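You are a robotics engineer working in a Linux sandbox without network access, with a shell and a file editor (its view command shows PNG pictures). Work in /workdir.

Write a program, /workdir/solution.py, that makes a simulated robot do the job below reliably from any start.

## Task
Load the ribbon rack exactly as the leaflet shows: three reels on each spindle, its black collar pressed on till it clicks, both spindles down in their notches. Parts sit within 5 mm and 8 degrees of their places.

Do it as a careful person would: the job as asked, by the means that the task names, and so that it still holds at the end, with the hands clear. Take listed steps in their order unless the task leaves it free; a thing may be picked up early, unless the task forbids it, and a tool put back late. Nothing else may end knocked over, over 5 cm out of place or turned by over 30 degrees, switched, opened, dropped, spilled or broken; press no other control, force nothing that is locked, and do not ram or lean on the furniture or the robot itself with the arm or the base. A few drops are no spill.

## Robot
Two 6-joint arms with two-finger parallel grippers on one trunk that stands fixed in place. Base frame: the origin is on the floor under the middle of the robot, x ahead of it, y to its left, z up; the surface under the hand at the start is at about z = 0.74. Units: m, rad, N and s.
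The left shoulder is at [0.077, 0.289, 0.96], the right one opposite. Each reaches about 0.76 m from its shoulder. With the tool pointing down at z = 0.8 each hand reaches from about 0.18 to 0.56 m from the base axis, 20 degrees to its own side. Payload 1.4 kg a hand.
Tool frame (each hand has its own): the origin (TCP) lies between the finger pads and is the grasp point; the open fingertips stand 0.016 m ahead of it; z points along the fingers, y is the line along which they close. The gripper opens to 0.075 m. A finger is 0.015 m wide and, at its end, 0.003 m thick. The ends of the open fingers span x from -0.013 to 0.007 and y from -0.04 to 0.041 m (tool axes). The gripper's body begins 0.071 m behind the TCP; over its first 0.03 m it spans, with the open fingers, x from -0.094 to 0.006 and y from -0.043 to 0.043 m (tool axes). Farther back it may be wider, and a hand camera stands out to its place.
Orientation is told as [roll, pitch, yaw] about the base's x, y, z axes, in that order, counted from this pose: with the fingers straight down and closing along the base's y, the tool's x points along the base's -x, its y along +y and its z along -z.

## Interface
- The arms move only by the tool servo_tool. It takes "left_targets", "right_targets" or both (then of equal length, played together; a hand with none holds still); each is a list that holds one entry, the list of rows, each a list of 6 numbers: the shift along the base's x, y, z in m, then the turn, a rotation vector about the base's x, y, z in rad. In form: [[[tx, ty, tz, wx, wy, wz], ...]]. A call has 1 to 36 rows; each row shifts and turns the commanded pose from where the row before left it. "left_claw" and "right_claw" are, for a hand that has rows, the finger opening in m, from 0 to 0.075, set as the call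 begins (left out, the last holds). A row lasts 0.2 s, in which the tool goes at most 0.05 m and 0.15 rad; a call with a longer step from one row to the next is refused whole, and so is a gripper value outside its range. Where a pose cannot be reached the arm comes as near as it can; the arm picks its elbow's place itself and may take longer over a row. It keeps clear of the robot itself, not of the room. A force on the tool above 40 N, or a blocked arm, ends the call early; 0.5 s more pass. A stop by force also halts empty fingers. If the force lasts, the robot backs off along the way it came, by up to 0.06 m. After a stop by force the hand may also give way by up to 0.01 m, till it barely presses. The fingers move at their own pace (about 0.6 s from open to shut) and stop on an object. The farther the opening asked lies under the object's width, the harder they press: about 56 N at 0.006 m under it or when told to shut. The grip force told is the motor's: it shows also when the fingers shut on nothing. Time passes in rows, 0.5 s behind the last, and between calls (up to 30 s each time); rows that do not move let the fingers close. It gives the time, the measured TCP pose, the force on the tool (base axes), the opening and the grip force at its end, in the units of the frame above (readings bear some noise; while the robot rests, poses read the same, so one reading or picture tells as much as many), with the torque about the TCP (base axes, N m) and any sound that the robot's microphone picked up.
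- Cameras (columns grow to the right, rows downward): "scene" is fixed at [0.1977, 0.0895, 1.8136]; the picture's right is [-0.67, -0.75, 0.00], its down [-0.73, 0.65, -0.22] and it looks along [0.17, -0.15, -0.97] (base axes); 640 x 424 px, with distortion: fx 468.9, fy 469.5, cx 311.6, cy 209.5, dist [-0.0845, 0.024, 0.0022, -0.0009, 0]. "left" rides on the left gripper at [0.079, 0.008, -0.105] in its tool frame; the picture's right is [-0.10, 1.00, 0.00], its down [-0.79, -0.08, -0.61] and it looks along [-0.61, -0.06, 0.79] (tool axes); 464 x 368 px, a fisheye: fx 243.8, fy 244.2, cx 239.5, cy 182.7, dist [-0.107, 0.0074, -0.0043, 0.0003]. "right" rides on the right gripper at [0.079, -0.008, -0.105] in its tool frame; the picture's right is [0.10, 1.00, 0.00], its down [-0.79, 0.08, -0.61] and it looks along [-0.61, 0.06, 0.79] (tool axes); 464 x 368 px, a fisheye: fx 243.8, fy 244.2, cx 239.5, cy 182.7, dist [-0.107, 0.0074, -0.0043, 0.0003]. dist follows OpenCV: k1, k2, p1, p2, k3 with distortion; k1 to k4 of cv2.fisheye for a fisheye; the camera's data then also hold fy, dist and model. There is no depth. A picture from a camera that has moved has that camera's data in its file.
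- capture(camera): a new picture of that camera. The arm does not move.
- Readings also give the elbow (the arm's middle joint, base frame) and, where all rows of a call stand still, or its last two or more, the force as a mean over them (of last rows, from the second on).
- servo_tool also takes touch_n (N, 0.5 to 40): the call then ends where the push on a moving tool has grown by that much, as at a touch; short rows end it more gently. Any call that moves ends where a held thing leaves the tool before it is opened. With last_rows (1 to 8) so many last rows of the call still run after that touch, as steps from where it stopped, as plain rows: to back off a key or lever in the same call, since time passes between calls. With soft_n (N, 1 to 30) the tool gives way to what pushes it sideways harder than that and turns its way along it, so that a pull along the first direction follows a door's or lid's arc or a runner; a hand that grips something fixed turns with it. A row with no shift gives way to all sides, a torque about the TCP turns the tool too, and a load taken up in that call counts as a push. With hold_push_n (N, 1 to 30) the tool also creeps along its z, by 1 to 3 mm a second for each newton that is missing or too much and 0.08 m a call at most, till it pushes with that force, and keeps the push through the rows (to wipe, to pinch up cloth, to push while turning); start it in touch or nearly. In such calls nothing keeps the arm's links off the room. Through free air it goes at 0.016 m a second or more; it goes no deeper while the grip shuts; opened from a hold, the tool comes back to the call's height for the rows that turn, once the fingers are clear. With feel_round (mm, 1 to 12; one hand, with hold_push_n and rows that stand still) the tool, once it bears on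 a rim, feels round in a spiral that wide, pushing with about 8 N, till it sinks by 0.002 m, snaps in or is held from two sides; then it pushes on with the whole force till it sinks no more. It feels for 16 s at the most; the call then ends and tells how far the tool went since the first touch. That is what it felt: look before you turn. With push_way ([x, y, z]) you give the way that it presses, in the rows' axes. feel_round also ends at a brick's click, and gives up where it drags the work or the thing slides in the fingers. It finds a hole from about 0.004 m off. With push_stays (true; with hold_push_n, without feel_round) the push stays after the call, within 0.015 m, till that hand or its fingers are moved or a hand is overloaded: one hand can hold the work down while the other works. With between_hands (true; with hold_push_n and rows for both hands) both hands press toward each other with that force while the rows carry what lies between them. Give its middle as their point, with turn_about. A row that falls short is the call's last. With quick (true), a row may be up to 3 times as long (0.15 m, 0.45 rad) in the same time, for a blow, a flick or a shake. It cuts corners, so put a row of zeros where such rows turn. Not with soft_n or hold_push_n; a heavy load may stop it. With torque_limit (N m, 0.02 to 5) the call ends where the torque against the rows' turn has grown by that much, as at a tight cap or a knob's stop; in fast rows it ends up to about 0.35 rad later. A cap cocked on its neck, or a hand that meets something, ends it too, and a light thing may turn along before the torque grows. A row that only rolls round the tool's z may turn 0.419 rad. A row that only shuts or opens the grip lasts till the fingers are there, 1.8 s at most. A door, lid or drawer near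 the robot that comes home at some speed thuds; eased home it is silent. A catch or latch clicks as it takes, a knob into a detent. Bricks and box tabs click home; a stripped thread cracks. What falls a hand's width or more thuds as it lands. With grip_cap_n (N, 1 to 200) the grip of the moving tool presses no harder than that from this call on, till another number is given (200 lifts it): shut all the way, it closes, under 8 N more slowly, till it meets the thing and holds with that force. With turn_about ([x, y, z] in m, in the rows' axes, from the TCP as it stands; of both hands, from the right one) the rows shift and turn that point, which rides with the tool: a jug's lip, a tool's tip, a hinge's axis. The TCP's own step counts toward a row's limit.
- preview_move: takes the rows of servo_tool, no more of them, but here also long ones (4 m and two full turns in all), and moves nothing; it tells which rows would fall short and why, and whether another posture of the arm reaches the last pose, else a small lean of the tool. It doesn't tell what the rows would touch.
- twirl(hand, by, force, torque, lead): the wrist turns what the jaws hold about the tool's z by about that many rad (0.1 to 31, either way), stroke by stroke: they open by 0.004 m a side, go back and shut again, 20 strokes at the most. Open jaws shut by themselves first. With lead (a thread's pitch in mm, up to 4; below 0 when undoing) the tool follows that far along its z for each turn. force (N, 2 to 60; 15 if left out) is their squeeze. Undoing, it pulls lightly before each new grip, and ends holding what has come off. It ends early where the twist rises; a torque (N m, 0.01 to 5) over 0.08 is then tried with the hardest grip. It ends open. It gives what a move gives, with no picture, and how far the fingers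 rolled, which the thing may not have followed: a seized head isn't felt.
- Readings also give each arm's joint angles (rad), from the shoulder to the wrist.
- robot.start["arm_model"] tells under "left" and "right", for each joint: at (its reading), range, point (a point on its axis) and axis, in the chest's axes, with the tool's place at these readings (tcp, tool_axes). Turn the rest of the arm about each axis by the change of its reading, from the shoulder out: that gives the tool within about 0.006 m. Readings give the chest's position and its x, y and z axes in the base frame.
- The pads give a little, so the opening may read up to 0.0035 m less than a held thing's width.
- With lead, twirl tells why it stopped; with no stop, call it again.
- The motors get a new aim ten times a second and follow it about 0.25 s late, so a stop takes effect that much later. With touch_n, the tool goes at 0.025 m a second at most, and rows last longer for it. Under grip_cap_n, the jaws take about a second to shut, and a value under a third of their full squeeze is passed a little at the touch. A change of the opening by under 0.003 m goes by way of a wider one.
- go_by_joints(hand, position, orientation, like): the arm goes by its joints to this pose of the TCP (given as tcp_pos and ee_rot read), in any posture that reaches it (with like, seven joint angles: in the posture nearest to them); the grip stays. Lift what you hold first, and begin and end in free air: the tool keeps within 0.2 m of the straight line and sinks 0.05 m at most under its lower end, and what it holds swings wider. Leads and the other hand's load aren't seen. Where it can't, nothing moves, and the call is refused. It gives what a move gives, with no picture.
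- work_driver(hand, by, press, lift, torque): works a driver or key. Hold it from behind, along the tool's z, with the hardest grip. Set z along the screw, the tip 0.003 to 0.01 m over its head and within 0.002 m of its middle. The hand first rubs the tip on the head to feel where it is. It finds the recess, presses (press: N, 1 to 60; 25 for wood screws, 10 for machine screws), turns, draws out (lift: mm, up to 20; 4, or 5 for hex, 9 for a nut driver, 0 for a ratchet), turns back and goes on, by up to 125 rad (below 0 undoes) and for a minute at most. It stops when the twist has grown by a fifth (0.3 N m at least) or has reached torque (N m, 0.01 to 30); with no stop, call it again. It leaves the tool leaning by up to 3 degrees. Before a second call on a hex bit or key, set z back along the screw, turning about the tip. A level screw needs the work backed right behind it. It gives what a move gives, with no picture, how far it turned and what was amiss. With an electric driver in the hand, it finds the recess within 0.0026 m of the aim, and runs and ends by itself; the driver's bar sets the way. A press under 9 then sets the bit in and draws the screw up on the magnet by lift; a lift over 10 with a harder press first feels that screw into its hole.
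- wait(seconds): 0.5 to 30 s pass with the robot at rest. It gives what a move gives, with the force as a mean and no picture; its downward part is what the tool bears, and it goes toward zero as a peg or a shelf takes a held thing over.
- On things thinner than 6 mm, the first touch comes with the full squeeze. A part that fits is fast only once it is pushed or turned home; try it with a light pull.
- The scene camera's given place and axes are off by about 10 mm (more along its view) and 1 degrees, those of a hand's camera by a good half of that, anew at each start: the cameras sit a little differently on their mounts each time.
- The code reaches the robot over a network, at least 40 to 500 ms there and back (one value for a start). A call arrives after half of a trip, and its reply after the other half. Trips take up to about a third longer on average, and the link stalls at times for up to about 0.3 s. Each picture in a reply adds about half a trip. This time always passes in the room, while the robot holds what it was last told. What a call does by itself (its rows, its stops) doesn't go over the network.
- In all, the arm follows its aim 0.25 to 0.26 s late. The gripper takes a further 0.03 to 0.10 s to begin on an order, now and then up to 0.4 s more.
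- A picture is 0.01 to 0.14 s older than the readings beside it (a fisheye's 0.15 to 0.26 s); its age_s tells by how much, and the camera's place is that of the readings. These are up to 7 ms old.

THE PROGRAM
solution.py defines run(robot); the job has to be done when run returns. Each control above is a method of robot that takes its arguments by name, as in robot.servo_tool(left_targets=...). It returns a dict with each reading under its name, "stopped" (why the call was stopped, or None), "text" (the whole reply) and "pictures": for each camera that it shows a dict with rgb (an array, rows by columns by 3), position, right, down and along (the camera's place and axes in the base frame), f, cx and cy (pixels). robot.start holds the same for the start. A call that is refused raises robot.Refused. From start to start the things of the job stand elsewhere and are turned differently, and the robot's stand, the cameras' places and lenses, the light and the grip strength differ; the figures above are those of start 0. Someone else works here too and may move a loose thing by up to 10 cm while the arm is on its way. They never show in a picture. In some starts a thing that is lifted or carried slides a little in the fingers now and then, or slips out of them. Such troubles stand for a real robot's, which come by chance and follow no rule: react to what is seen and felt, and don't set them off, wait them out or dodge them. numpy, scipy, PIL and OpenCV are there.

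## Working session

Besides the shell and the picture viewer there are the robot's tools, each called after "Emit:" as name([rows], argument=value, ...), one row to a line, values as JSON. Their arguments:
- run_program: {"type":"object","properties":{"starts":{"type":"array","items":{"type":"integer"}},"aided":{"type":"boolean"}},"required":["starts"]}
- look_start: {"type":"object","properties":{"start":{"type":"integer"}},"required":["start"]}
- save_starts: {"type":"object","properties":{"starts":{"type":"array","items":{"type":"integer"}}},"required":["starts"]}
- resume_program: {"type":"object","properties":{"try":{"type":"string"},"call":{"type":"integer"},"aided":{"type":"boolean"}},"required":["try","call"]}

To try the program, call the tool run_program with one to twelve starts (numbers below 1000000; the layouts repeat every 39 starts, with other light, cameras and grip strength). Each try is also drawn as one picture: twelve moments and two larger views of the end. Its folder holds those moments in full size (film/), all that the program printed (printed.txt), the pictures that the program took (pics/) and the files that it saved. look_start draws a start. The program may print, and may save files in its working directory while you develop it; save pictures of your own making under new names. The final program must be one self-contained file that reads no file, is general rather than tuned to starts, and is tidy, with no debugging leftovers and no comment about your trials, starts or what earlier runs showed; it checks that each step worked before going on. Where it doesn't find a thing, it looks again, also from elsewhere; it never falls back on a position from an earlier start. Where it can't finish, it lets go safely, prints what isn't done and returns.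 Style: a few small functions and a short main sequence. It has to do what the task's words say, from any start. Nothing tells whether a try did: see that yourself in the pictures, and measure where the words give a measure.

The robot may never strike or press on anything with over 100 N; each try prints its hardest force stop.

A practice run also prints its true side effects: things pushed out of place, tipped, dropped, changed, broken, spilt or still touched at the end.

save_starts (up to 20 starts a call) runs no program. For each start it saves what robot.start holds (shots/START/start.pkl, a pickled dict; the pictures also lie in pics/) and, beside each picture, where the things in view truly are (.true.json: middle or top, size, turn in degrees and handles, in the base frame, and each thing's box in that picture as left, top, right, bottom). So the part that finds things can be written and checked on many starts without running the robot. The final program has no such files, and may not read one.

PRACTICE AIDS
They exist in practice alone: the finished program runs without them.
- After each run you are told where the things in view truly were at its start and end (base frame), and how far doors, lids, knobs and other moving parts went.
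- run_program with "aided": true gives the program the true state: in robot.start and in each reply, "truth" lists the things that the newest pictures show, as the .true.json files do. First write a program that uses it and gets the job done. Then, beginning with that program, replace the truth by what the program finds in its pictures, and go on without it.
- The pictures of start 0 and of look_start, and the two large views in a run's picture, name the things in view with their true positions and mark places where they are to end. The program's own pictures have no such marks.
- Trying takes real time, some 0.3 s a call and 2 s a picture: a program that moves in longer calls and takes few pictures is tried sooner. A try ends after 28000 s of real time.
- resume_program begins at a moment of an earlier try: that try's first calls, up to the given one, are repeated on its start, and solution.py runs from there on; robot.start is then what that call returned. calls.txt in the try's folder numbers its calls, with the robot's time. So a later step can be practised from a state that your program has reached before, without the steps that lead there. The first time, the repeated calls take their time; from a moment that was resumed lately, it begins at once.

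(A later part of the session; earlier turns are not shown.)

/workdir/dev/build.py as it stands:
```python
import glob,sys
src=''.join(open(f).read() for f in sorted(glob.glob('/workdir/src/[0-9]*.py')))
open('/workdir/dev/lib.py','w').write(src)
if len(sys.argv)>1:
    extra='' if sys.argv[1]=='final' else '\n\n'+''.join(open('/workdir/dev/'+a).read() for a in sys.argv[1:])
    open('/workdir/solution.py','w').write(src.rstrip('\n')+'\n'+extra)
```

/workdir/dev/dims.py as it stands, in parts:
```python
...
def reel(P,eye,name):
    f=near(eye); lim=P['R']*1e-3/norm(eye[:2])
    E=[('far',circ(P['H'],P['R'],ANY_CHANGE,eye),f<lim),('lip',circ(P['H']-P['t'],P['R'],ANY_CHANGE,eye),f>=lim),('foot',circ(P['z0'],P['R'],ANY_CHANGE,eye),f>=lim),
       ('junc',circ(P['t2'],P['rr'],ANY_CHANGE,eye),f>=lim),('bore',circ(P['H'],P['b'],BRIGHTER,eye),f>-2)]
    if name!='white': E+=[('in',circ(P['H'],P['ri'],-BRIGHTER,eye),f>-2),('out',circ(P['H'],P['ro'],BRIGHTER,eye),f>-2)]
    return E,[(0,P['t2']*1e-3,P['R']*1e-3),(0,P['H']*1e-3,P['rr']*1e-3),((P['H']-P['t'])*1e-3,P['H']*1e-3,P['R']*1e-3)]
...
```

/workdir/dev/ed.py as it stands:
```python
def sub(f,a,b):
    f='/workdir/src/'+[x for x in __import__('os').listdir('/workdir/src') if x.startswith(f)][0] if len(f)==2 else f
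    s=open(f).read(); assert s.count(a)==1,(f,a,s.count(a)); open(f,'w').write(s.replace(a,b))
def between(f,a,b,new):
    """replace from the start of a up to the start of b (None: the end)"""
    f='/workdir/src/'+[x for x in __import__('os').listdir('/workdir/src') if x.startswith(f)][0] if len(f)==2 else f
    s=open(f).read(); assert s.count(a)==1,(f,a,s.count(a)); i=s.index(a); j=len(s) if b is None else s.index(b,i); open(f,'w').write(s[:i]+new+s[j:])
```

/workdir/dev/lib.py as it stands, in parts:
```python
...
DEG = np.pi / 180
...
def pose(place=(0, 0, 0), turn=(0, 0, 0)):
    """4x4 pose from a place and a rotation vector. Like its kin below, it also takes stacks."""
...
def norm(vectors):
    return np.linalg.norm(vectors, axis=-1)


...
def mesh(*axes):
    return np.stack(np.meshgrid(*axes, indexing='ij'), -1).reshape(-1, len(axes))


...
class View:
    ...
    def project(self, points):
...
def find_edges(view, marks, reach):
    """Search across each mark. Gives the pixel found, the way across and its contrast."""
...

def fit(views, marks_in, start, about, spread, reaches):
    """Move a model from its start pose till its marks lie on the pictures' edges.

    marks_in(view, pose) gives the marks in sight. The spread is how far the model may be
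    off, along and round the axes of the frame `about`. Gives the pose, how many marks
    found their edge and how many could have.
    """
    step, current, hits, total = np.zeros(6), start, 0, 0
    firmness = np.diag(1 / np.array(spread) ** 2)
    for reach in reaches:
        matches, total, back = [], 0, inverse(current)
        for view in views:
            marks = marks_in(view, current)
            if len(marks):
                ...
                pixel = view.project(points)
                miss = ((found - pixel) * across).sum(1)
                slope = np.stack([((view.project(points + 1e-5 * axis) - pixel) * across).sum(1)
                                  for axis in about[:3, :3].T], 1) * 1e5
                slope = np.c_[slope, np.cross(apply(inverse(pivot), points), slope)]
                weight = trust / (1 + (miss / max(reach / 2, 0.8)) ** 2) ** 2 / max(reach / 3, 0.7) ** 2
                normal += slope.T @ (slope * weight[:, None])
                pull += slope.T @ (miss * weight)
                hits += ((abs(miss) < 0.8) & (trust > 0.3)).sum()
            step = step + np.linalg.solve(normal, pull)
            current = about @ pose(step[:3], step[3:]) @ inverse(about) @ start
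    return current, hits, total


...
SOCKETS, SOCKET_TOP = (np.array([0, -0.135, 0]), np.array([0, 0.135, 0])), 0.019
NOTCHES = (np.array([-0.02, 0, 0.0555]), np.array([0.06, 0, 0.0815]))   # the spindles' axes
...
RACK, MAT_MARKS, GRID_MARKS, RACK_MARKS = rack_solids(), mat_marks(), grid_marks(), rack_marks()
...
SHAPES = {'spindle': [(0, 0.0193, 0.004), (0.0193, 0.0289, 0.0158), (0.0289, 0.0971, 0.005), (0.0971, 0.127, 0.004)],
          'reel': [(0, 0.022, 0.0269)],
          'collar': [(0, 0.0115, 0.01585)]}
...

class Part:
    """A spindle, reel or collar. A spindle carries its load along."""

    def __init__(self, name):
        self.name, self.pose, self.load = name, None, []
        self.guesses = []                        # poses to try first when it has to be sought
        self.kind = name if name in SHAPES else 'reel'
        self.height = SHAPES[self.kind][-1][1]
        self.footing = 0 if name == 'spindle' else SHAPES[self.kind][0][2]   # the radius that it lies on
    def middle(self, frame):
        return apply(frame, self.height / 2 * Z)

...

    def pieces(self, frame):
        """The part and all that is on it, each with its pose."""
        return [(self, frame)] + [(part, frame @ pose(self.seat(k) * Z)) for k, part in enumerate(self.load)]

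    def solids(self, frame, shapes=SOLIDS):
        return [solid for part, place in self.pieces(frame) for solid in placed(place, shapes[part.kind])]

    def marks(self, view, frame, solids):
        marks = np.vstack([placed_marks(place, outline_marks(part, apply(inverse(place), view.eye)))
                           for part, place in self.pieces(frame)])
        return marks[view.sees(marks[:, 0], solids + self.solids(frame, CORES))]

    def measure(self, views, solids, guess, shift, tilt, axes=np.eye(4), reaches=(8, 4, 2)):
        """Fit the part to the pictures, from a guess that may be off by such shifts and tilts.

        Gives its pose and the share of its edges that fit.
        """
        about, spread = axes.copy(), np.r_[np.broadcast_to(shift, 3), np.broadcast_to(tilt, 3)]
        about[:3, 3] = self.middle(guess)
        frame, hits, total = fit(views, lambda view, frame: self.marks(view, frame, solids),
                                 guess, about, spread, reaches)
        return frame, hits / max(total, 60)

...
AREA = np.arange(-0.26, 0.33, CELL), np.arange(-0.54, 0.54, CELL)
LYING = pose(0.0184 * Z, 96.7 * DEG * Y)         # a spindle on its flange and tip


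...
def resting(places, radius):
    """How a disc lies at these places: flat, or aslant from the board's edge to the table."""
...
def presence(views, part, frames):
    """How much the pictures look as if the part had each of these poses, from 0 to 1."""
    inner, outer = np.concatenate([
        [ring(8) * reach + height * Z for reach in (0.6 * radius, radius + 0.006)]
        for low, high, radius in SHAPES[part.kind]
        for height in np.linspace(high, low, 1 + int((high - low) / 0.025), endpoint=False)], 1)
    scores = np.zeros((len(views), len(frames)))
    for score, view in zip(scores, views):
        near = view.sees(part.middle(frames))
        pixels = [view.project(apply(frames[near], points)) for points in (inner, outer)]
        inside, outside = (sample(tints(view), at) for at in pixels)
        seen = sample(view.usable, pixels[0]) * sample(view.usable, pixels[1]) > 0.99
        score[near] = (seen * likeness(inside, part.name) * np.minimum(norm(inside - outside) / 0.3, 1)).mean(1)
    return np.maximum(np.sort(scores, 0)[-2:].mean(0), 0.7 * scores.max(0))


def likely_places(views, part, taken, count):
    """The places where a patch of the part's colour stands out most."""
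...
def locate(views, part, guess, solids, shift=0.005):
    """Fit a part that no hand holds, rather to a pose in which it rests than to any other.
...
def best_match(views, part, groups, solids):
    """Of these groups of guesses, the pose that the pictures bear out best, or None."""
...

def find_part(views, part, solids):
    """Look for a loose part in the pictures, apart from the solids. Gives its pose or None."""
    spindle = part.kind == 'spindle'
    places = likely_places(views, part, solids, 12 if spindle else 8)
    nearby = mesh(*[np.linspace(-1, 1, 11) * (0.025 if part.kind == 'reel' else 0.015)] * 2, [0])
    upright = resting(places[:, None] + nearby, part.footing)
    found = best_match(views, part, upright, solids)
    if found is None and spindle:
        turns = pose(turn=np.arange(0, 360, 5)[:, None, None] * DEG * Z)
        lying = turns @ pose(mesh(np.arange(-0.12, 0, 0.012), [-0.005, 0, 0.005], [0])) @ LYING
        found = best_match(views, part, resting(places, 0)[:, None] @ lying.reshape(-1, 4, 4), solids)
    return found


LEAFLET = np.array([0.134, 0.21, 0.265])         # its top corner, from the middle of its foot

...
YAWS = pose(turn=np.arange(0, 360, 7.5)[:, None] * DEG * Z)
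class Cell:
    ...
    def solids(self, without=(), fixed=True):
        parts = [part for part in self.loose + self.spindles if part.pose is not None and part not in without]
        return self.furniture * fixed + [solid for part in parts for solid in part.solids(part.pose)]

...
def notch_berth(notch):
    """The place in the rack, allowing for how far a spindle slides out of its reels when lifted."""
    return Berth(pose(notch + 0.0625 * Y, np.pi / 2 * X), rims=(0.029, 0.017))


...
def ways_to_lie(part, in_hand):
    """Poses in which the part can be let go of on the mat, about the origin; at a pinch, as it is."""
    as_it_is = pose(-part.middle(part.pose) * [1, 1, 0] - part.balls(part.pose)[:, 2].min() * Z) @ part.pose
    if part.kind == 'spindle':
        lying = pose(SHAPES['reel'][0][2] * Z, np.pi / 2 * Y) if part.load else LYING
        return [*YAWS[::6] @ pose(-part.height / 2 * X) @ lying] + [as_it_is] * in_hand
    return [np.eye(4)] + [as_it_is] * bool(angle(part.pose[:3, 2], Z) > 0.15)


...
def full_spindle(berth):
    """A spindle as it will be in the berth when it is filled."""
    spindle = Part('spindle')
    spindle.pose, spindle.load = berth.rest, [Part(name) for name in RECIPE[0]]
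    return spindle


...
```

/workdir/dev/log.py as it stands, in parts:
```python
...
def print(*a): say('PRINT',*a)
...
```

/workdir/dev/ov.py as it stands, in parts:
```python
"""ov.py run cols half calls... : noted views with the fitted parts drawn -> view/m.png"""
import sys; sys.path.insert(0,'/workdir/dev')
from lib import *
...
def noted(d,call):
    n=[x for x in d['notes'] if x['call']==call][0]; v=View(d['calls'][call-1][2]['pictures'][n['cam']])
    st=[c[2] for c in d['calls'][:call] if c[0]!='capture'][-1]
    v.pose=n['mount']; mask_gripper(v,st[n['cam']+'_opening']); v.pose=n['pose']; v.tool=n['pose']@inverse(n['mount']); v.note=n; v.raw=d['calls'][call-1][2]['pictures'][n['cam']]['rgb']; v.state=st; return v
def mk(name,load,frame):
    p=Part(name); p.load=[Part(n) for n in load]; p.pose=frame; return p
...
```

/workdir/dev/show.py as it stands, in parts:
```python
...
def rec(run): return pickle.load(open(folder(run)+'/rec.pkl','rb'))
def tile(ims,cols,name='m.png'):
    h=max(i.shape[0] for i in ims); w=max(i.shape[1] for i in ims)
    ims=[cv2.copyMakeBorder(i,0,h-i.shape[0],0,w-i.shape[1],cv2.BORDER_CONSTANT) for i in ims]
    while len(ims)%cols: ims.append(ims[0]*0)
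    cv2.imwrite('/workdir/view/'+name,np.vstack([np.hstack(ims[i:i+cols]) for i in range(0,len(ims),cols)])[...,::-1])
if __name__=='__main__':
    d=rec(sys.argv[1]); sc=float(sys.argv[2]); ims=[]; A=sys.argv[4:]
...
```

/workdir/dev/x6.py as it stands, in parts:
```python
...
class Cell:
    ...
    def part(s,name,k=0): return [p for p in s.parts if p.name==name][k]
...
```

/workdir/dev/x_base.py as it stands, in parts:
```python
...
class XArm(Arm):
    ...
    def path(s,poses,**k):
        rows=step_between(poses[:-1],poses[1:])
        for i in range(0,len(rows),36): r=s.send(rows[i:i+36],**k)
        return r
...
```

```bash
cd /workdir && grep -n "loc spindle 4" runs/024_start8[3-9]/log.txt runs/024_start9[0-4]/log.txt | cut -c1-220 | head -50; python3 dev/ov.py 24/83 2 110 303 -303; sed -n '/^ 30[0-4]/p' runs/024_start83/log.txt | cut -c1-200
```

```text
runs/024_start83/log.txt:234: 147   313s     loc spindle 4 0.87 [79.4 87.  89.8] at [   0.3 -134.3    1. ] moved [-0.7  0.   1.4] axis [ 0.1 -0.6 57.3]
runs/024_start83/log.txt:237: 149   316s     loc spindle 4 0.86 [85.6 63.9 79.1] at [   0.1 -133.8    1.7] moved [-0.1  0.1  0.7] axis [ 0.2 -1.  57.3]
runs/024_start83/log.txt:262: 167   343s     loc spindle 4 0.51 [38.5 50.7] at [-19.1  61.6  50.6] moved [ 0.3 -0.8 -2. ] axis [ -0.5 -57.2   2.6]
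runs/024_start83/log.txt:263: 167   343s     loc spindle 4 0.51 [38.5 50.7] at [-19.1  61.6  50.6] moved [ 0.3 -0.8 -2. ] axis [ -0.5 -57.2   2.6]
runs/024_start83/log.txt:435: 277   542s     loc spindle 4 0.55 [52.9 55.3 60.9] at [   1.5 -134.4    0.3] moved [0.  1.3 0. ] axis [-0.9  0.  57.3]
runs/024_start83/log.txt:438: 279   545s     loc spindle 4 0.70 [45.9 44.8 70.3] at [   2.1 -134.2    2.1] moved [ 0.3 -0.3  1.8] axis [-1.2 -0.4 57.3]
runs/024_start83/log.txt:466: 300   575s     loc spindle 4 0.38 [38.1 43.6] at [59.7 64.8 83.1] moved [-0.2  2.3 -0.3] axis [  0.1 -57.3  -1.6]
runs/024_start83/log.txt:470: 303   585s     loc spindle 4 0.39 [39.2 38.9] at [59.2 62.6 83.1] moved [-0.4  0.1  0.4] axis [  0.4 -57.3  -1.1]
runs/024_start84/log.txt:307: 193   414s     loc spindle 4 0.46 [45.7 39.6 39.2] at [  -0.2 -133.     0. ] moved [0.1 1.2 0.2] axis [ 0.1 -0.8 57.3]
runs/024_start84/log.txt:310: 195   417s     loc spindle 4 0.38 [39.3 38.4 42.1] at [  -0.1 -131.7    0.7] moved [0.1 0.6 0.6] axis [ 0.1 -1.5 57.3]
runs/024_start85/log.txt:248: 154   262s     loc spindle 4 0.61 [61.4 56.  70.7] at [   3.  -134.8    0.2] moved [1.7 0.1 0.1] axis [-1.  -0.2 57.3]
runs/024_start85/log.txt:251: 156   265s     loc spindle 4 0.82 [62.2 51.9 82.1] at [   3.3 -136.1    2. ] moved [ 0.1 -0.7  1.8] axis [-1.2  0.4 57.3]
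runs/024_start85/log.txt:278: 176   293s     loc spindle 4 0.47 [47.  49.4] at [-19.1  64.4  55.2] moved [ 0.4  1.9 -0.5] axis [ -0.5 -57.3  -0.2]
runs/024_start85/log.txt:279: 176   293s     loc spindle 4 0.47 [47.  49.4] at [-19.1  64.4  55.2] moved [ 0.4  1.9 -0.5] axis [ -0.5 -57.3  -0.2]
runs/024_start85/log.txt:492: 311   522s     loc spindle 4 0.64 [22.7 33.7 64.1] at [  -1.3 -135.6    2.6] moved [-0.4 -1.3  2.4] axis [ 0.7 -0.1 57.3]
runs/024_start85/log.txt:495: 313   524s     loc spindle 4 0.66 [66.4 45.  66.2] at [  -1.6 -135.3    2.6] moved [-0.1  0.1  0.1] axis [ 0.9 -0.2 57.3]
runs/024_start85/log.txt:522: 333   554s     loc spindle 4 0.32 [32.2 39.7] at [60.5 65.4 82.7] moved [ 0.2  2.9 -0.5] axis [ -0.3 -57.3  -1.6]
runs/024_start85/log.txt:525: 335   558s     loc spindle 4 0.55 [54.9 55.2] at [57.9 61.8 83.1] moved [-1.  -0.7  0.7] axis [  1.  -57.3  -0.8]
runs/024_start86/log.txt:225: 138   277s     loc spindle 4 0.58 [57.6 44.5 38.3] at [  -0.3 -132.6    0.8] moved [-0.4  1.   0.6] axis [ 0.3 -1.3 57.3]
runs/024_start86/log.txt:228: 140   280s     loc spindle 4 0.60 [59.8 55.2 44. ] at [  -0.8 -132.8    1.4] moved [-0.2 -0.2  0.7] axis [ 0.6 -1.3 57.3]
runs/024_start86/log.txt:251: 156   311s     loc spindle 4 0.50 [49.6 50.7] at [-19.4  61.7  54.9] moved [ 0.4 -0.8 -0.4] axis [ -0.2 -57.3   0.2]
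runs/024_start86/log.txt:252: 156   311s     loc spindle 4 0.50 [49.6 50.7] at [-19.4  61.7  54.9] moved [ 0.4 -0.8 -0.4] axis [ -0.2 -57.3   0.2]
runs/024_start86/log.txt:438: 277   532s     loc spindle 4 0.55 [55.  48.9 56.3] at [  -1.  -136.3    1. ] moved [ 0.1 -0.2  0.2] axis [ 0.6  0.7 57.3]
runs/024_start86/log.txt:441: 279   535s     loc spindle 4 0.51 [51.2 42.2 58. ] at [  -1.3 -136.6    1.1] moved [-0.1 -0.2  0.1] axis [ 0.7  0.8 57.3]
runs/024_start86/log.txt:465: 295   566s     loc spindle 4 0.39 [39.1 45.3] at [59.9 66.2 83.5] moved [-0.3  3.8 -0.2] axis [ -0.1 -57.3  -1.9]
runs/024_start86/log.txt:469: 298   576s     loc spindle 4 0.37 [36.9 40. ] at [59.2 63.9 82.4] moved [-0.4  1.4  0.1] axis [  0.4 -57.3  -0.7]
runs/024_start87/log.txt:285: 183   334s     loc spindle 4 0.42 [42.4 35.7 41.3] at [   0.1 -131.6    0.1] moved [-0.4  1.2  0. ] axis [ 0.2 -1.9 57.3]
runs/024_start87/log.txt:288: 185   336s     loc spindle 4 0.42 [40.8 42.1 45.8] at [  -0.2 -132.9    0.6] moved [-0.1 -0.6  0.5] axis [ 0.3 -1.3 57.3]
runs/024_start87/log.txt:313: 203   370s     loc spindle 4 0.46 [46.2 44.2] at [-20.9  63.1  55.3] moved [-0.5  0.6 -0.4] axis [  0.4 -57.3  -0.2]
runs/024_start87/log.txt:314: 203   370s     loc spindle 4 0.46 [46.2 44.2] at [-20.9  63.1  55.3] moved [-0.5  0.6 -0.4] axis [  0.4 -57.3  -0.2]
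runs/024_start87/log.txt:547: 354   644s     loc spindle 4 0.58 [57.6 53.4 60.3] at [   1.5 -136.7    0.9] moved [ 0.5 -0.6  0.1] axis [-0.5  0.6 57.3]
runs/024_start87/log.txt:550: 356   647s     loc spindle 4 0.55 [54.9 34.2 65.3] at [   1.6 -136.     0.9] moved [-0.   0.3 -0. ] axis [-0.6  0.3 57.3]
runs/024_start87/log.txt:576: 375   676s     loc spindle 4 0.36 [36.1 39. ] at [59.7 65.5 83.1] moved [-0.4  3.  -0.1] axis [ -0.  -57.3  -1.6]
runs/024_start87/log.txt:579: 377   680s     loc spindle 4 0.51 [50.8 50.9] at [58.7 62.  83.2] moved [-0.7 -0.5  0.9] axis [  0.5 -57.3  -0.7]
runs/024_start88/log.txt:244: 153   286s     loc spindle 4 0.57 [57.2 33.  36.4] at [  -1.5 -133.2    0.8] moved [-1.1  0.7  0.4] axis [ 0.6 -1.2 57.3]
runs/024_start88/log.txt:247: 155   289s     loc spindle 4 0.56 [57.6 55.7 42.9] at [  -1.6 -133.5    0.9] moved [ 0.  -0.1  0.2] axis [ 0.7 -1.  57.3]
runs/024_start88/log.txt:274: 175   324s     loc spindle 4 0.55 [55.2 56. ] at [-19.6  60.3  55.2] moved [ 0.6 -2.2 -0. ] axis [  0.1 -57.3   0.3]
runs/024_start88/log.txt:275: 175   324s     loc spindle 4 0.55 [55.2 56. ] at [-19.6  60.3  55.2] moved [ 0.6 -2.2 -0. ] axis [  0.1 -57.3   0.3]
runs/024_start88/log.txt:462: 294   534s     loc spindle 4 0.53 [53.2 52.9 60.2] at [  -0.7 -135.8    0.2] moved [-0.1  0.6 -0.3] axis [ 0.6  0.4 57.3]
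runs/024_start88/log.txt:465: 296   537s     loc spindle 4 0.60 [39.  37.2 60.4] at [  -1.4 -136.8    2.1] moved [-0.2 -0.8  2. ] axis [ 1.   0.6 57.3]
runs/024_start88/log.txt:490: 313   569s     loc spindle 4 0.46 [45.7 49.8] at [60.3 66.4 82.7] moved [ 0.2  4.  -0.5] axis [ -0.1 -57.3  -1.5]
runs/024_start88/log.txt:491: 313   569s     loc spindle 4 0.46 [45.7 49.8] at [60.3 66.4 82.7] moved [ 0.2  4.  -0.5] axis [ -0.1 -57.3  -1.5]
runs/024_start89/log.txt:231: 147   326s     loc spindle 4 0.57 [56.6 30.  37.5] at [   0.7 -130.9    0.6] moved [ 0.9  2.3 -0.1] axis [-0.3 -1.7 57.3]
runs/024_start89/log.txt:234: 149   328s     loc spindle 4 0.57 [56.8 45.6 47.1] at [   0.6 -131.     1.1] moved [ 0.  -0.2  0.5] axis [-0.2 -1.8 57.3]
runs/024_start89/log.txt:258: 166   360s     loc spindle 4 0.42 [41.8 38.3] at [-19.8  62.6  54.9] moved [-0.3  0.1 -0.4] axis [ -0.5 -57.3   0.2]
runs/024_start89/log.txt:262: 169   371s     loc spindle 4 0.41 [41.5 42.4] at [-20.3  63.4  55. ] moved [-0.4  0.9 -0.6] axis [ -0.1 -57.3  -0.1]
runs/024_start90/log.txt:269: 174   340s     loc spindle 4 0.73 [70.2 72.5 79.5] at [   1.3 -135.8    0.1] moved [ 0.5 -1.   0. ] axis [-0.5  0.1 57.3]
runs/024_start90/log.txt:272: 176   343s     loc spindle 4 0.85 [47.1 35.9 85.2] at [   2.2 -136.1    2. ] moved [ 0.3 -0.4  1.9] axis [-1.   0.1 57.3]
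runs/024_start90/log.txt:298: 195   374s     loc spindle 4 0.45 [45.2 43.9] at [-20.3  64.8  55.2] moved [-0.2  2.3 -0.3] axis [  0.1 -57.3  -0.1]
runs/024_start90/log.txt:299: 195   374s     loc spindle 4 0.45 [45.2 43.9] at [-20.3  64.8  55.2] moved [-0.2  2.3 -0.3] axis [  0.1 -57.3  -0.1]
 300   575s   look r  403/524 [ 0.1  0.2 -0.1  0.1  0.  -0.1]
 300   575s     loc spindle 4 0.38 [38.1 43.6] at [59.7 64.8 83.1] moved [-0.2  2.3 -0.3] axis [  0.1 -57.3  -1.6]
 301   581s      travel r [-125.7 -497.9  252.5] lag [-1.4  0.9 -0.5] F [ 1.3 -0.5  0.4] 
 302   585s      travel l [ 13.5  29.2 201. ] lag [ 0.5 -2.8 -1. ] F [-1.8  1.5 -0.6] 
 303   585s   look l  720/883 [-0.  -0.   1.  -0.2  0.2  0.1]
 303   585s     loc spindle 4 0.39 [39.2 38.9] at [59.2 62.6 83.1] moved [-0.4  0.1  0.4] axis [  0.4 -57.3  -1.1]
 303   585s     match spindle 2 None
 303   585s     match spindle 2 None
 303   585s     match spindle 2 None
 303   585s PRINT Setback: the spindle part is not where it was.
 303   585s RECOVER 1
 303   585s SEEK spindle
 304   592s      travel l [-38.5  58.2 198.8] lag [-1.1 -1.   1.1] F [ 2.2 -1.5  0.9] 
```

View /workdir/view/m.png

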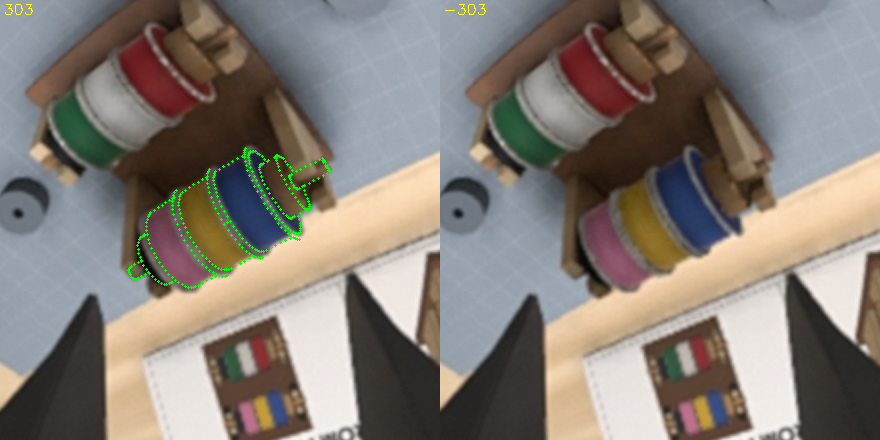

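```bash
cd /workdir && cat > dev/hm.py <<'EOF'
"""hm.py cols half run:call ... : marks coloured by hit (green) / off (red, with found point) / no edge (blue)"""
import sys; sys.path.insert(0,'/workdir/dev')
from lib import *
from show import rec,tile
from ov import noted,mk
def hm(v,part,solids,sc,half,reach=2):
    im=cv2.resize(np.clip(v.raw*1.3,0,255).astype(np.uint8),None,fx=sc,fy=sc,interpolation=cv2.INTER_CUBIC)
    m=part.marks(v,part.pose,solids); found,across,con=find_edges(v,m,reach); px=v.project(m[:,0]); miss=((found-px)*across).sum(1); trust=np.clip((con-.04)/.06,0,1)
    P=lambda p:tuple(np.round((p+.5)*sc-.5).astype(int).tolist())
    for p,f,e,t in zip(px,found,miss,trust):
        if t<=.3: cv2.circle(im,P(p),1,(0,128,255),-1)
        elif abs(e)<.8: cv2.circle(im,P(p),1,(0,255,0),-1)
        else: cv2.circle(im,P(p),1,(255,0,0),-1); cv2.line(im,P(p),P(f),(255,255,0),1)
    c=((v.project(part.middle(part.pose)[None])[0])*sc).astype(int)
    im=cv2.copyMakeBorder(im,*[half*sc*2]*4,cv2.BORDER_CONSTANT); c=np.clip(c+half*sc*2,half*sc,[im.shape[1]-half*sc,im.shape[0]-half*sc])
    im=im[c[1]-half*sc:c[1]+half*sc,c[0]-half*sc:c[0]+half*sc].copy()
    cv2.putText(im,'%.2f'%(((abs(miss)<.8)&(trust>.3)).mean()),(3,30),0,.5,(255,255,0),1)
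    return im
if __name__=='__main__':
    half=int(sys.argv[2]); sc=max(1,300//half); ims=[]
    for a in sys.argv[3:]:
        r,c=a.split(':'); d=rec(r); v=noted(d,int(c)); p=mk(*v.note['parts'][-1]); im=hm(v,p,RACK,sc,half); cv2.putText(im,a,(3,14),0,.5,(255,255,0),1); ims.append(im)
    tile(ims,int(sys.argv[1]))
EOF
python3 dev/hm.py 2 75 24/83:303 24/83:300 24/84:195 24/89:166
```

```text
(no output)
```

View /workdir/view/m.png

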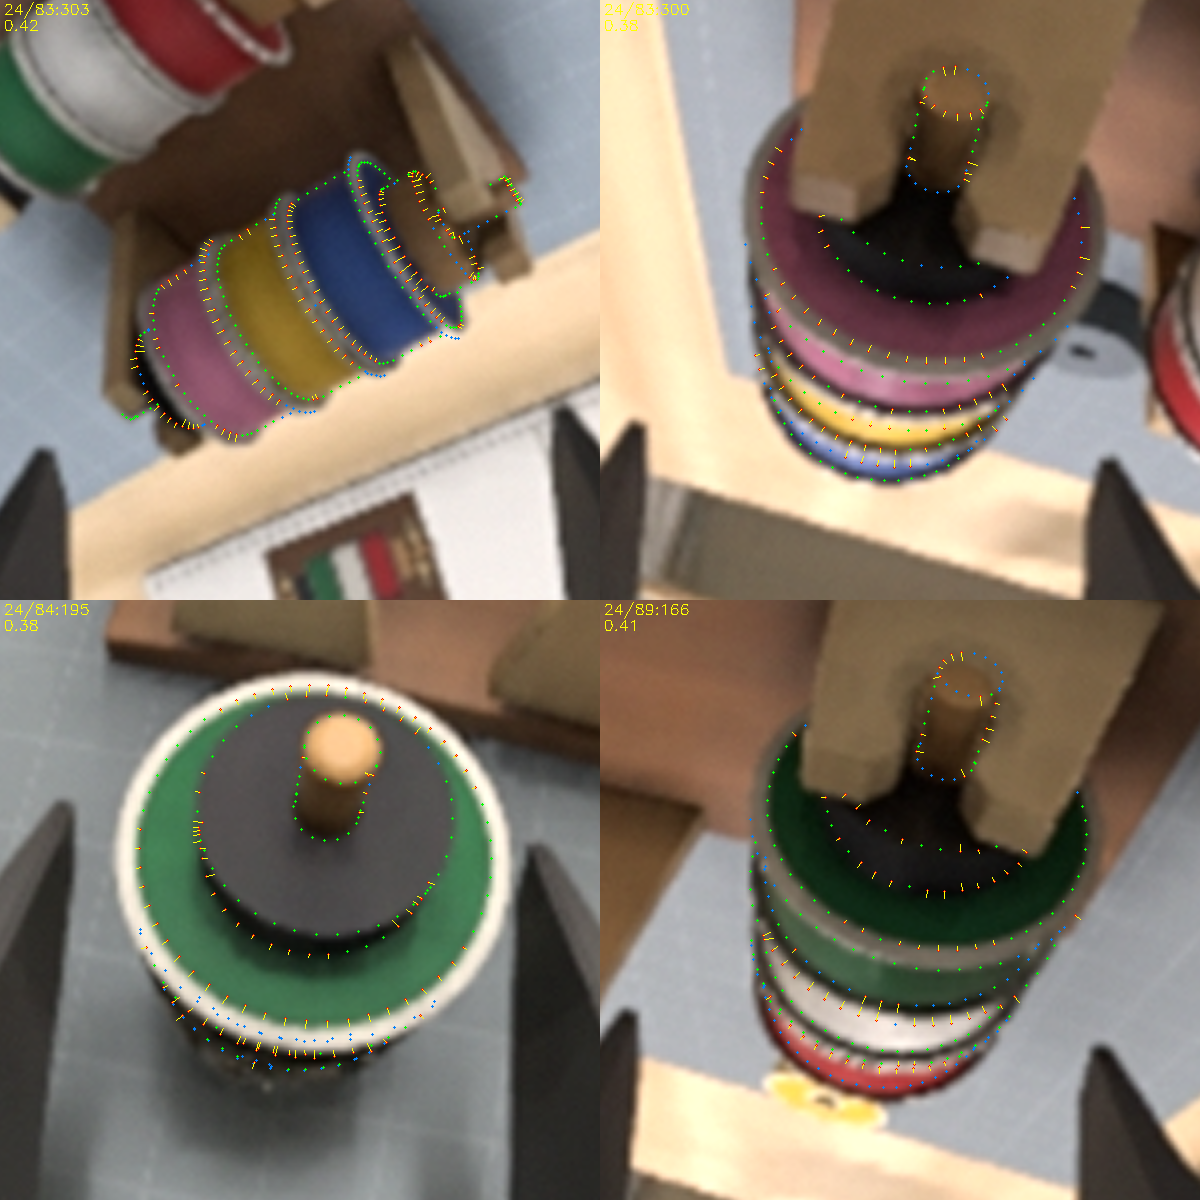

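```bash
cd /workdir && python3 - <<'EOF'
import sys; sys.path.insert(0,'dev')
from ed import *
sub('02','def fit(views, marks_in, start, about, spread, reaches):','def fit(views, marks_in, start, about, spread, reaches, tolerance=0.8):')
sub('02','''off, along and round the axes of the frame `about`. Gives the pose, how many marks
    found their edge and how many could have.''','''off, along and round the axes of the frame `about`. Gives the pose, how many marks
    found their edge within the tolerance (in pixels) and how many could have.''')
sub('02','hits += ((abs(miss) < 0.8) & (trust > 0.3)).sum()','hits += ((abs(miss) < tolerance) & (trust > 0.3)).sum()')
sub('05','''        Gives its pose and the share of its edges that fit.
        """
        about''','''        Gives its pose and the share of its edges that fit; loosely, for a load has play.
        """
        about''')
sub('05','guess, about, spread, reaches)','guess, about, spread, reaches, LOOSE[0] if self.load else 0.8)')
sub('05','class Part:','LOOSE=[1.5]\nclass Part:')
EOF
python3 dev/build.py; cat > dev/t_load.py <<'EOF'
import sys,glob; sys.path.insert(0,'/workdir/dev')
import lib
from lib import *
from show import rec
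from ov import noted,mk
import re
np.set_printoptions(precision=2,suppress=True,linewidth=200)
rng=np.random.default_rng(0)
for st in range(83,95):
    d=rec('24/%d'%st); L=open('/workdir/runs/024_start%d/log.txt'%st).read().splitlines()
    calls=sorted({int(l.split()[0]) for l in L if 'loc spindle 4' in l})[:7]
    for c in calls[::2]:
        v=noted(d,c); p=mk(*[x for x in v.note['parts'] if len(x[1])==4][-1]); out=[]
        for tol in (.8,1.5):
            lib.LOOSE[0]=tol
            f,s=locate([v],p,p.pose,RACK); wrong=[]
            for off in [(.02,0,0),(0,.022,0),(0,0,.02),(0,0,-.015),(-.06,0.04,0)]:
                g,s2=locate([v],p,pose(off)@p.pose,RACK)
                wrong.append(s2 if norm(p.middle(g)-p.middle(f))>.005 else -s2)
            out.append('%.2f %s'%(s,np.array(wrong)))
        print(st,c,'up' if p.pose[2,2]>.5 else 'lie',*out)
EOF
python3 dev/t_load.py
```

```text
83 147 up 0.87 [ 0.1   0.1  -0.9  -0.84  0.02] 0.94 [ 0.17  0.15 -0.97 -0.95  0.04]
83 167 lie 0.51 [0.17 0.41 0.27 0.27 0.13] 0.60 [0.22 0.54 0.43 0.36 0.16]
83 279 up 0.70 [ 0.09  0.08  0.2  -0.72  0.04] 0.79 [ 0.16  0.16  0.33 -0.77  0.04]
83 303 lie 0.45 [ 0.14  0.16  0.3  -0.49  0.16] 0.79 [ 0.24  0.25  0.52 -0.8   0.27]
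84 193 up 0.36 [ 0.1   0.16  0.3  -0.29  0.04] 0.62 [ 0.18  0.25  0.45 -0.59  0.09]
85 154 up 0.63 [ 0.11  0.14  0.38 -0.56  0.03] 0.86 [ 0.19  0.25  0.44 -0.81  0.04]
85 176 lie 0.46 [0.17 0.32 0.19 0.23 0.14] 0.68 [0.26 0.51 0.31 0.4  0.21]
85 313 up 0.66 [ 0.12  0.08  0.23 -0.67  0.03] 0.75 [ 0.18  0.12  0.31 -0.7   0.04]
85 335 lie 0.76 [-0.66  0.2   0.15 -0.75  0.15] 0.86 [-0.84  0.29  0.38 -0.85  0.23]
86 138 up 0.58 [ 0.12  0.18  0.28 -0.45  0.05] 0.64 [ 0.22  0.27  0.6  -0.65  0.08]
86 156 lie 0.50 [0.12 0.36 0.18 0.12 0.08] 0.66 [0.21 0.49 0.31 0.24 0.14]
86 279 up 0.52 [ 0.11  0.06  0.17 -0.42  0.03] 0.65 [ 0.17  0.13  0.28 -0.65  0.04]
86 298 lie 0.40 [ 0.13  0.2   0.18 -0.45  0.08] 0.69 [ 0.25  0.26  0.29 -0.68  0.15]
87 183 up 0.41 [ 0.09  0.14  0.26 -0.42  0.04] 0.65 [ 0.19  0.21  0.44 -0.68  0.1 ]
87 203 lie 0.44 [0.12 0.34 0.16 0.2  0.1 ] 0.59 [0.2  0.44 0.26 0.31 0.17]
87 356 up 0.55 [ 0.09  0.11  0.18 -0.65  0.03] 0.74 [ 0.15  0.16  0.29 -0.71  0.03]
87 377 lie 0.66 [ 0.2   0.19  0.19 -0.64  0.14] 0.83 [ 0.32  0.25  0.3  -0.84  0.21]
88 153 up 0.37 [0.15 0.15 0.31 0.29 0.03] 0.63 [ 0.25  0.26  0.46 -0.6   0.05]
88 175 lie 0.56 [0.11 0.35 0.16 0.18 0.08] 0.70 [0.16 0.44 0.26 0.28 0.11]
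88 296 up 0.61 [ 0.1   0.1   0.17 -0.61  0.02] 0.70 [ 0.15  0.17  0.27 -0.6   0.03]
89 147 up 0.51 [0.12 0.1  0.31 0.28 0.09] 0.60 [ 0.23  0.19  0.44 -0.64  0.12]
89 166 lie 0.42 [0.12 0.31 0.15 0.18 0.09] 0.61 [0.17 0.44 0.27 0.26 0.11]
90 174 up 0.76 [ 0.14  0.12 -0.76 -0.67  0.04] 0.96 [ 0.22  0.22 -0.9  -0.96  0.05]
90 195 lie 0.43 [0.15 0.3  0.25 0.24 0.09] 0.63 [0.25 0.42 0.38 0.39 0.13]
90 320 up 0.68 [ 0.14  0.11  0.21 -0.67  0.04] 0.71 [ 0.2   0.18  0.35 -0.72  0.04]
90 341 lie 0.54 [ 0.17  0.19  0.21 -0.51  0.09] 0.74 [ 0.29  0.26  0.33 -0.75  0.12]
91 153 up 0.59 [ 0.14  0.16  0.31 -0.28  0.06] 0.66 [ 0.24  0.26  0.41 -0.45  0.11]
91 173 lie 0.48 [0.15 0.33 0.2  0.2  0.16] 0.61 [0.21 0.44 0.32 0.3  0.24]
91 298 up 0.57 [ 0.11  0.05  0.15 -0.59  0.03] 0.64 [ 0.18  0.09  0.2  -0.52  0.05]
91 320 lie 0.49 [0.27 0.14 0.14 0.51 0.11] 0.74 [0.4  0.23 0.38 0.59 0.15]
93 144 up 0.53 [ 0.11  0.17  0.29 -0.51  0.07] 0.67 [ 0.25  0.27  0.41 -0.72  0.11]
93 164 lie 0.50 [0.13 0.35 0.23 0.21 0.08] 0.67 [0.19 0.46 0.32 0.3  0.11]
93 299 up 0.69 [ 0.09  0.12  0.18 -0.7   0.04] 0.74 [ 0.19  0.18  0.31 -0.74  0.04]
93 317 lie 0.55 [ 0.18  0.17  0.17 -0.63  0.12] 0.80 [-0.43  0.25  0.47 -0.84  0.19]
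94 157 up 0.36 [0.13 0.18 0.34 0.3  0.05] 0.57 [ 0.25  0.25  0.49 -0.59  0.08]
94 167 up 0.70 [ 0.13  0.13 -0.73 -0.66  0.04] 0.91 [ 0.19  0.18 -0.87 -0.91  0.05]
94 189 lie 0.49 [0.17 0.38 0.28 0.29 0.12] 0.65 [0.28 0.57 0.44 0.38 0.17]
94 357 up 0.60 [0.09 0.08 0.15 0.28 0.03] 0.70 [ 0.14  0.12  0.25 -0.71  0.04]
```

```bash
cd /workdir && python3 - <<'EOF'
import sys; sys.path.insert(0,'dev')
from ed import *
sub('05','LOOSE[0] if self.load else 0.8','1.5 if self.load else 0.8')
sub('05','LOOSE=[1.5]\n','')
sub('05','''    def pieces(self, frame):''','''    def on_its_side(self):
        """The pose in which it lies along x: on its rim, or a bare spindle on its flange and tip."""
        if self.kind == 'spindle' and not self.load:
            return pose(0.0184 * Z, 96.7 * DEG * Y)
        return pose((self.load or [self])[0].footing * Z, 90 * DEG * Y)

    def pieces(self, frame):''')
sub('06','''LYING = pose(0.0184 * Z, 96.7 * DEG * Y)         # a spindle on its flange and tip
''','')
sub('06','''    inner, outer = np.concatenate([''','''    if part.load:
        return np.max([presence(views, reel, place @ pose(-reel.height / 2 * Z)) for reel, place in part.pieces(frames)[1:4]], 0)
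    inner, outer = np.concatenate([''')
between('06','def find_part(','LEAFLET =','''def find_part(views, part, solids):
    """Look for a part in the pictures, upright or on its side, apart from the solids. Gives its pose or None."""
    places = likely_places(views, (part.load or [part])[0], solids, 12 if part.kind == 'spindle' else 8)
    nearby = mesh(*[np.linspace(-1, 1, 11) * (0.025 if part.kind == 'reel' else 0.015)] * 2, [0])
    found = best_match(views, part, resting(places[:, None] + nearby, part.footing), solids)
    if found is None:
        turns = pose(turn=np.arange(0, 360, 5)[:, None, None] * DEG * Z)
        shifts = pose(mesh(np.arange(0.007 - part.height, 0, 0.012), [-0.005, 0, 0.005], [0]))
        lying = (turns @ shifts @ part.on_its_side()).reshape(-1, 4, 4)
        found = best_match(views, part, resting(places, 0)[:, None] @ lying, solids)
    return found


''')
sub('09','''        lying = pose(SHAPES['reel'][0][2] * Z, np.pi / 2 * Y) if part.load else LYING
        return [*YAWS[::6] @ pose(-part.height / 2 * X) @ lying] + [as_it_is] * in_hand''','''        return [*YAWS[::6] @ pose(-part.height / 2 * X) @ part.on_its_side()] + [as_it_is] * in_hand''')
EOF
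python3 dev/build.py; grep -n LYING dev/*.py | grep -v lib.py; cat dev/t_plan.py dev/x_hard.py dev/dry.py; grep -n "green" runs/024_start92/log.txt | head -20 | cut -c1-200
```

```text
dev/t_plan.py:16:            V=list(r['views'].values()); turns=pose(turn=np.arange(0,360,3)[:,None]*DEG*Z)@LYING@pose(-p.height/2*Z); turns[:,:3,3]=ctr-turns[:,:3,2]*p.height/2
import sys,pickle,os,time; sys.path.insert(0,'/workdir/dev')
import lib
from lib import *
from common import load
np.set_printoptions(precision=0,suppress=True,linewidth=200)
def truth_cell(s,robot=None):
    r=pickle.load(open('/workdir/shots/%d/views.pkl'%s,'rb')); d,T=load(s)
    c=Cell.__new__(Cell); c.robot=robot; c.state=d; c.clicks=0; c.board=r['tb']
    ped=BODY[0]
    c.furniture=RACK+placed(inverse(c.board),[ped])+leaflet_solid(find_leaflet(list(r['views'].values())),.006)
    c.loose=[]; c.spindles=[]; c.busy=None
    for name,ctr,tilt,yaw in r['parts']:
        if name in('rack','board','leaflet'): continue
        p=Part(name)
        if name=='spindle' and tilt>45:
            V=list(r['views'].values()); turns=pose(turn=np.arange(0,360,3)[:,None]*DEG*Z)@LYING@pose(-p.height/2*Z); turns[:,:3,3]=ctr-turns[:,:3,2]*p.height/2
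            p.pose=turns[presence(V,p,turns).argmax()]
        else: p.pose=resting(ctr,0 if name=='spindle' else SHAPES[p.kind][0][2])
        c.loose.append(p)
    c.arms=[Arm(c,'left'),Arm(c,'right')]
    return c
def desc(m):
    return '%s:%s%.1f/%.0f'%(m.part.name[:3],m.arm.name[0],m.cost,np.arctan2(-m.grip[2,0],-m.grip[2,2])/DEG) if m.arm else 'inf'
if __name__=='__main__':
  for s in eval(sys.argv[1]):
    if not os.path.exists('/workdir/shots/%d/views.pkl'%s): continue
    c=truth_cell(s); t=time.time(); out=[]
    for k,names in enumerate(RECIPE):
        sc=[socket_cost(c,S,NOTCHES[k]) for S in SOCKETS]; S=SOCKETS[int(np.argmin(sc))]; out.append('[%.1f %.1f]'%tuple(sc))
        for i in range(4):
            m=clearing_move(c,S)
            if not m: break
            out.append('<'+desc(m)+'>'); m.part.pose=m.berth.rest
        def go(p,b):
            for i in range(4):
                try: m=next_move(c,p,b)
                except Setback: out.append('**FAIL '+p.name); p.pose=b.rest; return
                final=m.part is p and m.berth is b
                out.append(desc(m) if final else '('+desc(m)+')'); m.part.pose=m.berth.rest
                if final: return
        def choose(n): return min([p for p in c.loose if p.name==n],key=lambda p:norm(p.pose[:3,3]-S))
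        sp=choose('spindle'); go(sp,socket_berth(S)); c.loose.remove(sp); c.spindles.append(sp)
        for i,n in enumerate(names):
            p=choose(n); go(p,spindle_berth(S,sp,p)); c.loose.remove(p); sp.load.append(p)
        go(sp,notch_berth(NOTCHES[k])); out.append('|')
    print(s,' '.join(out),'%.0fs'%(time.time()-t),flush=True)
from t_plan import *
np.set_printoptions(precision=2)
def detail(c,p,leans,heights,top=3,yawstep=5):
    st=style_of(p); ch=mesh(heights,np.array(leans)*DEG,np.arange(0,360,yawstep)*DEG)
    grips=pose(turn=ch[:,2:]*Z)@pose(ch[:,:1]*Z,-ch[:,1:2]*Y)@DOWN@pose(-np.array(st.pad)); T=p.pose@grips
    balls=gripper_balls(st.opening); clear=(distances(apply(grips,balls[:,:3]),p.solids(np.eye(4)))-balls[:,3]).min(1)>.002
    for a in c.arms:
        J=a.solve(np.array([T,standoff(T,.025),standoff(T,.055),pose(RISE*Z)@T])); sl=leeway(J).min(0)
        floor=a.gaps(J[0],GROUND,st.opening); around=c.solids(without=[p])
        gap=np.r_[a.gaps(np.vstack(J[:3]),around,st.opening),a.gaps(np.vstack(J[::3]),around,st.width)].reshape(5,-1).min(0)
        sc=np.min([sl/.1,gap/.004,(floor+.001)/.002],0)-9*~clear; cost=stance_costs(a,p,T,RISE)+1e3*~clear
        key=np.minimum(cost,999)-sc*.01
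        if sc.max()>-2:
          for k in np.argsort(key)[:top]: print('   ',a.name,'dist %.3f'%norm((p.middle(p.pose)-a.shoulder)[:2]),'h %.0f lean %.0f yaw %.0f'%(ch[k,0]*1e3,*(ch[k,1:]/DEG)),'cost %.1f slack %.2f gap %.1f floor %.1f'%(cost[k],sl[k],gap[k]*1e3,floor[k]*1e3),J[0,k])
for s,n in eval(sys.argv[1]):
    c=truth_cell(s); p=max([p for p in c.loose if p.name==n],key=lambda p:p.pose[0,3]); print(s,n,p.pose[:3,3]*1e3,p.pose[:3,2])
    hs=style_of(p).heights+((.013,) if p.kind=='reel' else (.035,.024,.012) if p.kind=='spindle' else ())
    for loaded in (0,1)[:2 if s not in(5,18) else 1]:
        if loaded: f=full_spindle(SOCKETS[0]); f.pose=notch_berth(NOTCHES[0]).rest; c.spindles=[f]; print('  loaded')
        detail(c,p,range(-130,131,5) if p.kind=='spindle' else range(-50,66,5),hs,2)
"""kinematic dry run with perfect sight"""
import sys; sys.path.insert(0,'/workdir/dev')
from t_plan import *
import lib
class Fake:
    Refused=RuntimeError
    def __init__(s): s.rows=0; s.calls=0; s.minslack=9
    def servo_tool(s,**k):
        c=s.cell; st=dict(c.state); st['stopped']=None; st['text']=''; s.calls+=1
        for a in c.arms:
            if a.name+'_targets' in k:
                rows=np.array(k[a.name+'_targets'][0]); assert len(rows)<=36
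                if norm(rows[:,:3]).max()>.05 or norm(rows[:,3:]).max()>.15: raise RuntimeError('row too long %s %s'%(norm(rows[:,:3]).max(),norm(rows[:,3:]).max()))
                T=a.reading
                for r in rows:
                    T=moved(T,r); s.minslack=min(s.minslack,leeway(joint_angles(a.side,T)))
                s.rows+=len(rows)
                st[a.name+'_tcp_pos']=T[:3,3]; st[a.name+'_ee_rot']=Rotation.from_matrix((T@inverse(DOWN))[:3,:3]).as_euler('xyz')
                if a.name+'_claw' in k: st[a.name+'_opening']=k[a.name+'_claw'] or s.width
        return st
def dry(s):
    r=Fake(); c=r.cell=truth_cell(s,r); out=[]; t=time.time()
    lib.Cell.__new__=lambda cls,*a: c
    lib.Cell.__init__=lambda *a: None
    lib.Cell.survey=lambda c: out.append('views %d'%sum(len(c.inspect(p)) for p in OUTLOOKS))
    lib.Cell.confirm=lambda *a: None
    lib.locate=lambda v,p,g,*a: (g,1)
    lib.Arm.look=lambda *a,**k: None
    lib.measure_hold=lambda *a: True
    lib.Part.measure=lambda p,v,so,g,*a,**k: (g,1)
    def bd(a,f): c.clicks+=1
    lib.Arm.bear_down=bd
    def tk(cell,m): r.width=style_of(m.part).width; out.append(desc(m)); take(cell,m)
    lib.take=tk
    seen=[]
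    def pr(x):
        if x not in seen: seen.append(x); out.append('**'+x)
    lib.print=pr
    lib.run(r)
    print(s,' '.join(out),'| calls %d sim %.0fs slack %.2f cpu %.0fs'%(r.calls,r.rows*.2+r.calls*.7,r.minslack,time.time()-t),flush=True)
    lib.Cell.__new__=lambda cls,*a: object.__new__(cls)
for s in eval(sys.argv[1]):
    if os.path.exists('/workdir/shots/%d/views.pkl'%s): dry(s)
25:  18    37s survey green (array([-143.6,  287.3,   11.3]), 0)
141:  87   163s PRINT Setback: no hand gets the green part to its place.
143:  87   163s PRINT Setback: no hand gets the green part to its place.
145:  87   163s PRINT Setback: no hand gets the green part to its place.
147:  87   163s PRINT Setback: no hand gets the green part to its place.
149:  87   163s PRINT Setback: no hand gets the green part to its place.
151:  87   163s PRINT Setback: no hand gets the green part to its place.
153:  87   163s PRINT Setback: no hand gets the green part to its place.
155:  87   163s PRINT Setback: no hand gets the green part to its place.
157:  87   163s PRINT Setback: no hand gets the green part to its place.
```

```bash
cd /workdir && python3 - <<'EOF'
import sys; sys.path.insert(0,'dev')
from ed import *
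sub('06','return np.max([presence(views, reel','return np.mean([presence(views, reel')
sub('dev/t_plan.py','@LYING@','@p.on_its_side()@')
sub('dev/x_hard.py','f=full_spindle(SOCKETS[0]); f.pose=notch_berth(NOTCHES[0]).rest;','f=full_spindle(notch_berth(NOTCHES[0]));')
sub('dev/x_hard.py','for loaded in (0,1)[:2 if s not in(5,18) else 1]:','for loaded in (0,):')
EOF
python3 dev/build.py; sed -n 1,45p runs/024_start92/log.txt | cut -c1-150 | grep -v "look\|travel"; python3 dev/map.py "[14]"; cd dev; time python3 x_hard.py "[(14,'green')]"
```

```text
   0     0s board [326.9  72.  749. ] 2.055174699925779
  18    37s survey spindle (array([  70. , -196. ,   63.5]), 0)
  18    37s survey red (array([ 174.9, -259. ,    6.4]), 10)
  18    37s survey white (array([134.8, 246.1,  11.7]), 1)
  18    37s survey green (array([-143.6,  287.3,   11.3]), 0)
  18    37s survey collar (array([  80.9, -140.1,    6.2]), 0)
  18    37s survey spindle (array([-20.1, -98.8,  64. ]), 0)
  18    37s survey blue (array([ 115.3, -372.6,    3.9]), 2)
  18    37s survey yellow (array([137.8, 159.4,  10.8]), 1)
  18    37s survey pink (array([ -56.8, -333.8,   10.9]), 0)
  18    37s survey collar (array([-156.3, -208.3,    3.3]), 27)
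  18    37s TAKE spindle by left cost 0.0 lean 10 from [-20.1 -99.1   0.5] to [   0.  -135.     1.5]
  21    59s     loc spindle 0 0.81 [80.1 80.6 79. ] at [-20.2 -99.3   0.1] moved [-0.2 -0.1 -0.3] axis [-0.1  0.4 57.3]
  22    61s      glide l [-21.3 -95.2 108. ] lag [-1.2  0.9 -3.5] F [0.3 0.4 1.4] 
  23    61s     loc spindle 0 0.77 [77.4 77.4 76.9] at [-20.2 -99.2  -0. ] moved [ 0.1 -0.3 -0.1] axis [-0.   0.1 57.3]
  24    63s      nudge l [ -0.9  -2.1 -28. ] [-21.  -95.3  79.7] lag [-2.3  0.  -3.2] F [-0.5 -0.2  2.4] 
  25    65s      grip l [-22.6 -95.9  77.1] lag [-0.7  0.7 -0.6] F [ 1.4 -0.6  0.9] 
  26    66s      glide l [-21.1 -97.9  36.1] lag [-0.3 -1.2  4.1] F [-3.3  4.2 -2.7] 
  26    66s   held, opening 9.1 force 40
  26    66s PUT spindle [   0.  -135.     1.5]
14 green [-143.  287.    0.] [0. 0. 1.]
    left dist 0.155 h 13 lean -30 yaw 5 cost 0.1 slack 0.47 gap 19.8 floor 10.4 [-0.3   0.63  2.17  0.85  1.68 -0.19]
    left dist 0.155 h 13 lean -30 yaw 5 cost 0.1 slack 0.47 gap 19.8 floor 10.4 [-0.3   0.63  2.17  0.85  1.68 -0.19]
real	0m26.809s
user	0m28.046s
sys	0m2.766s
```

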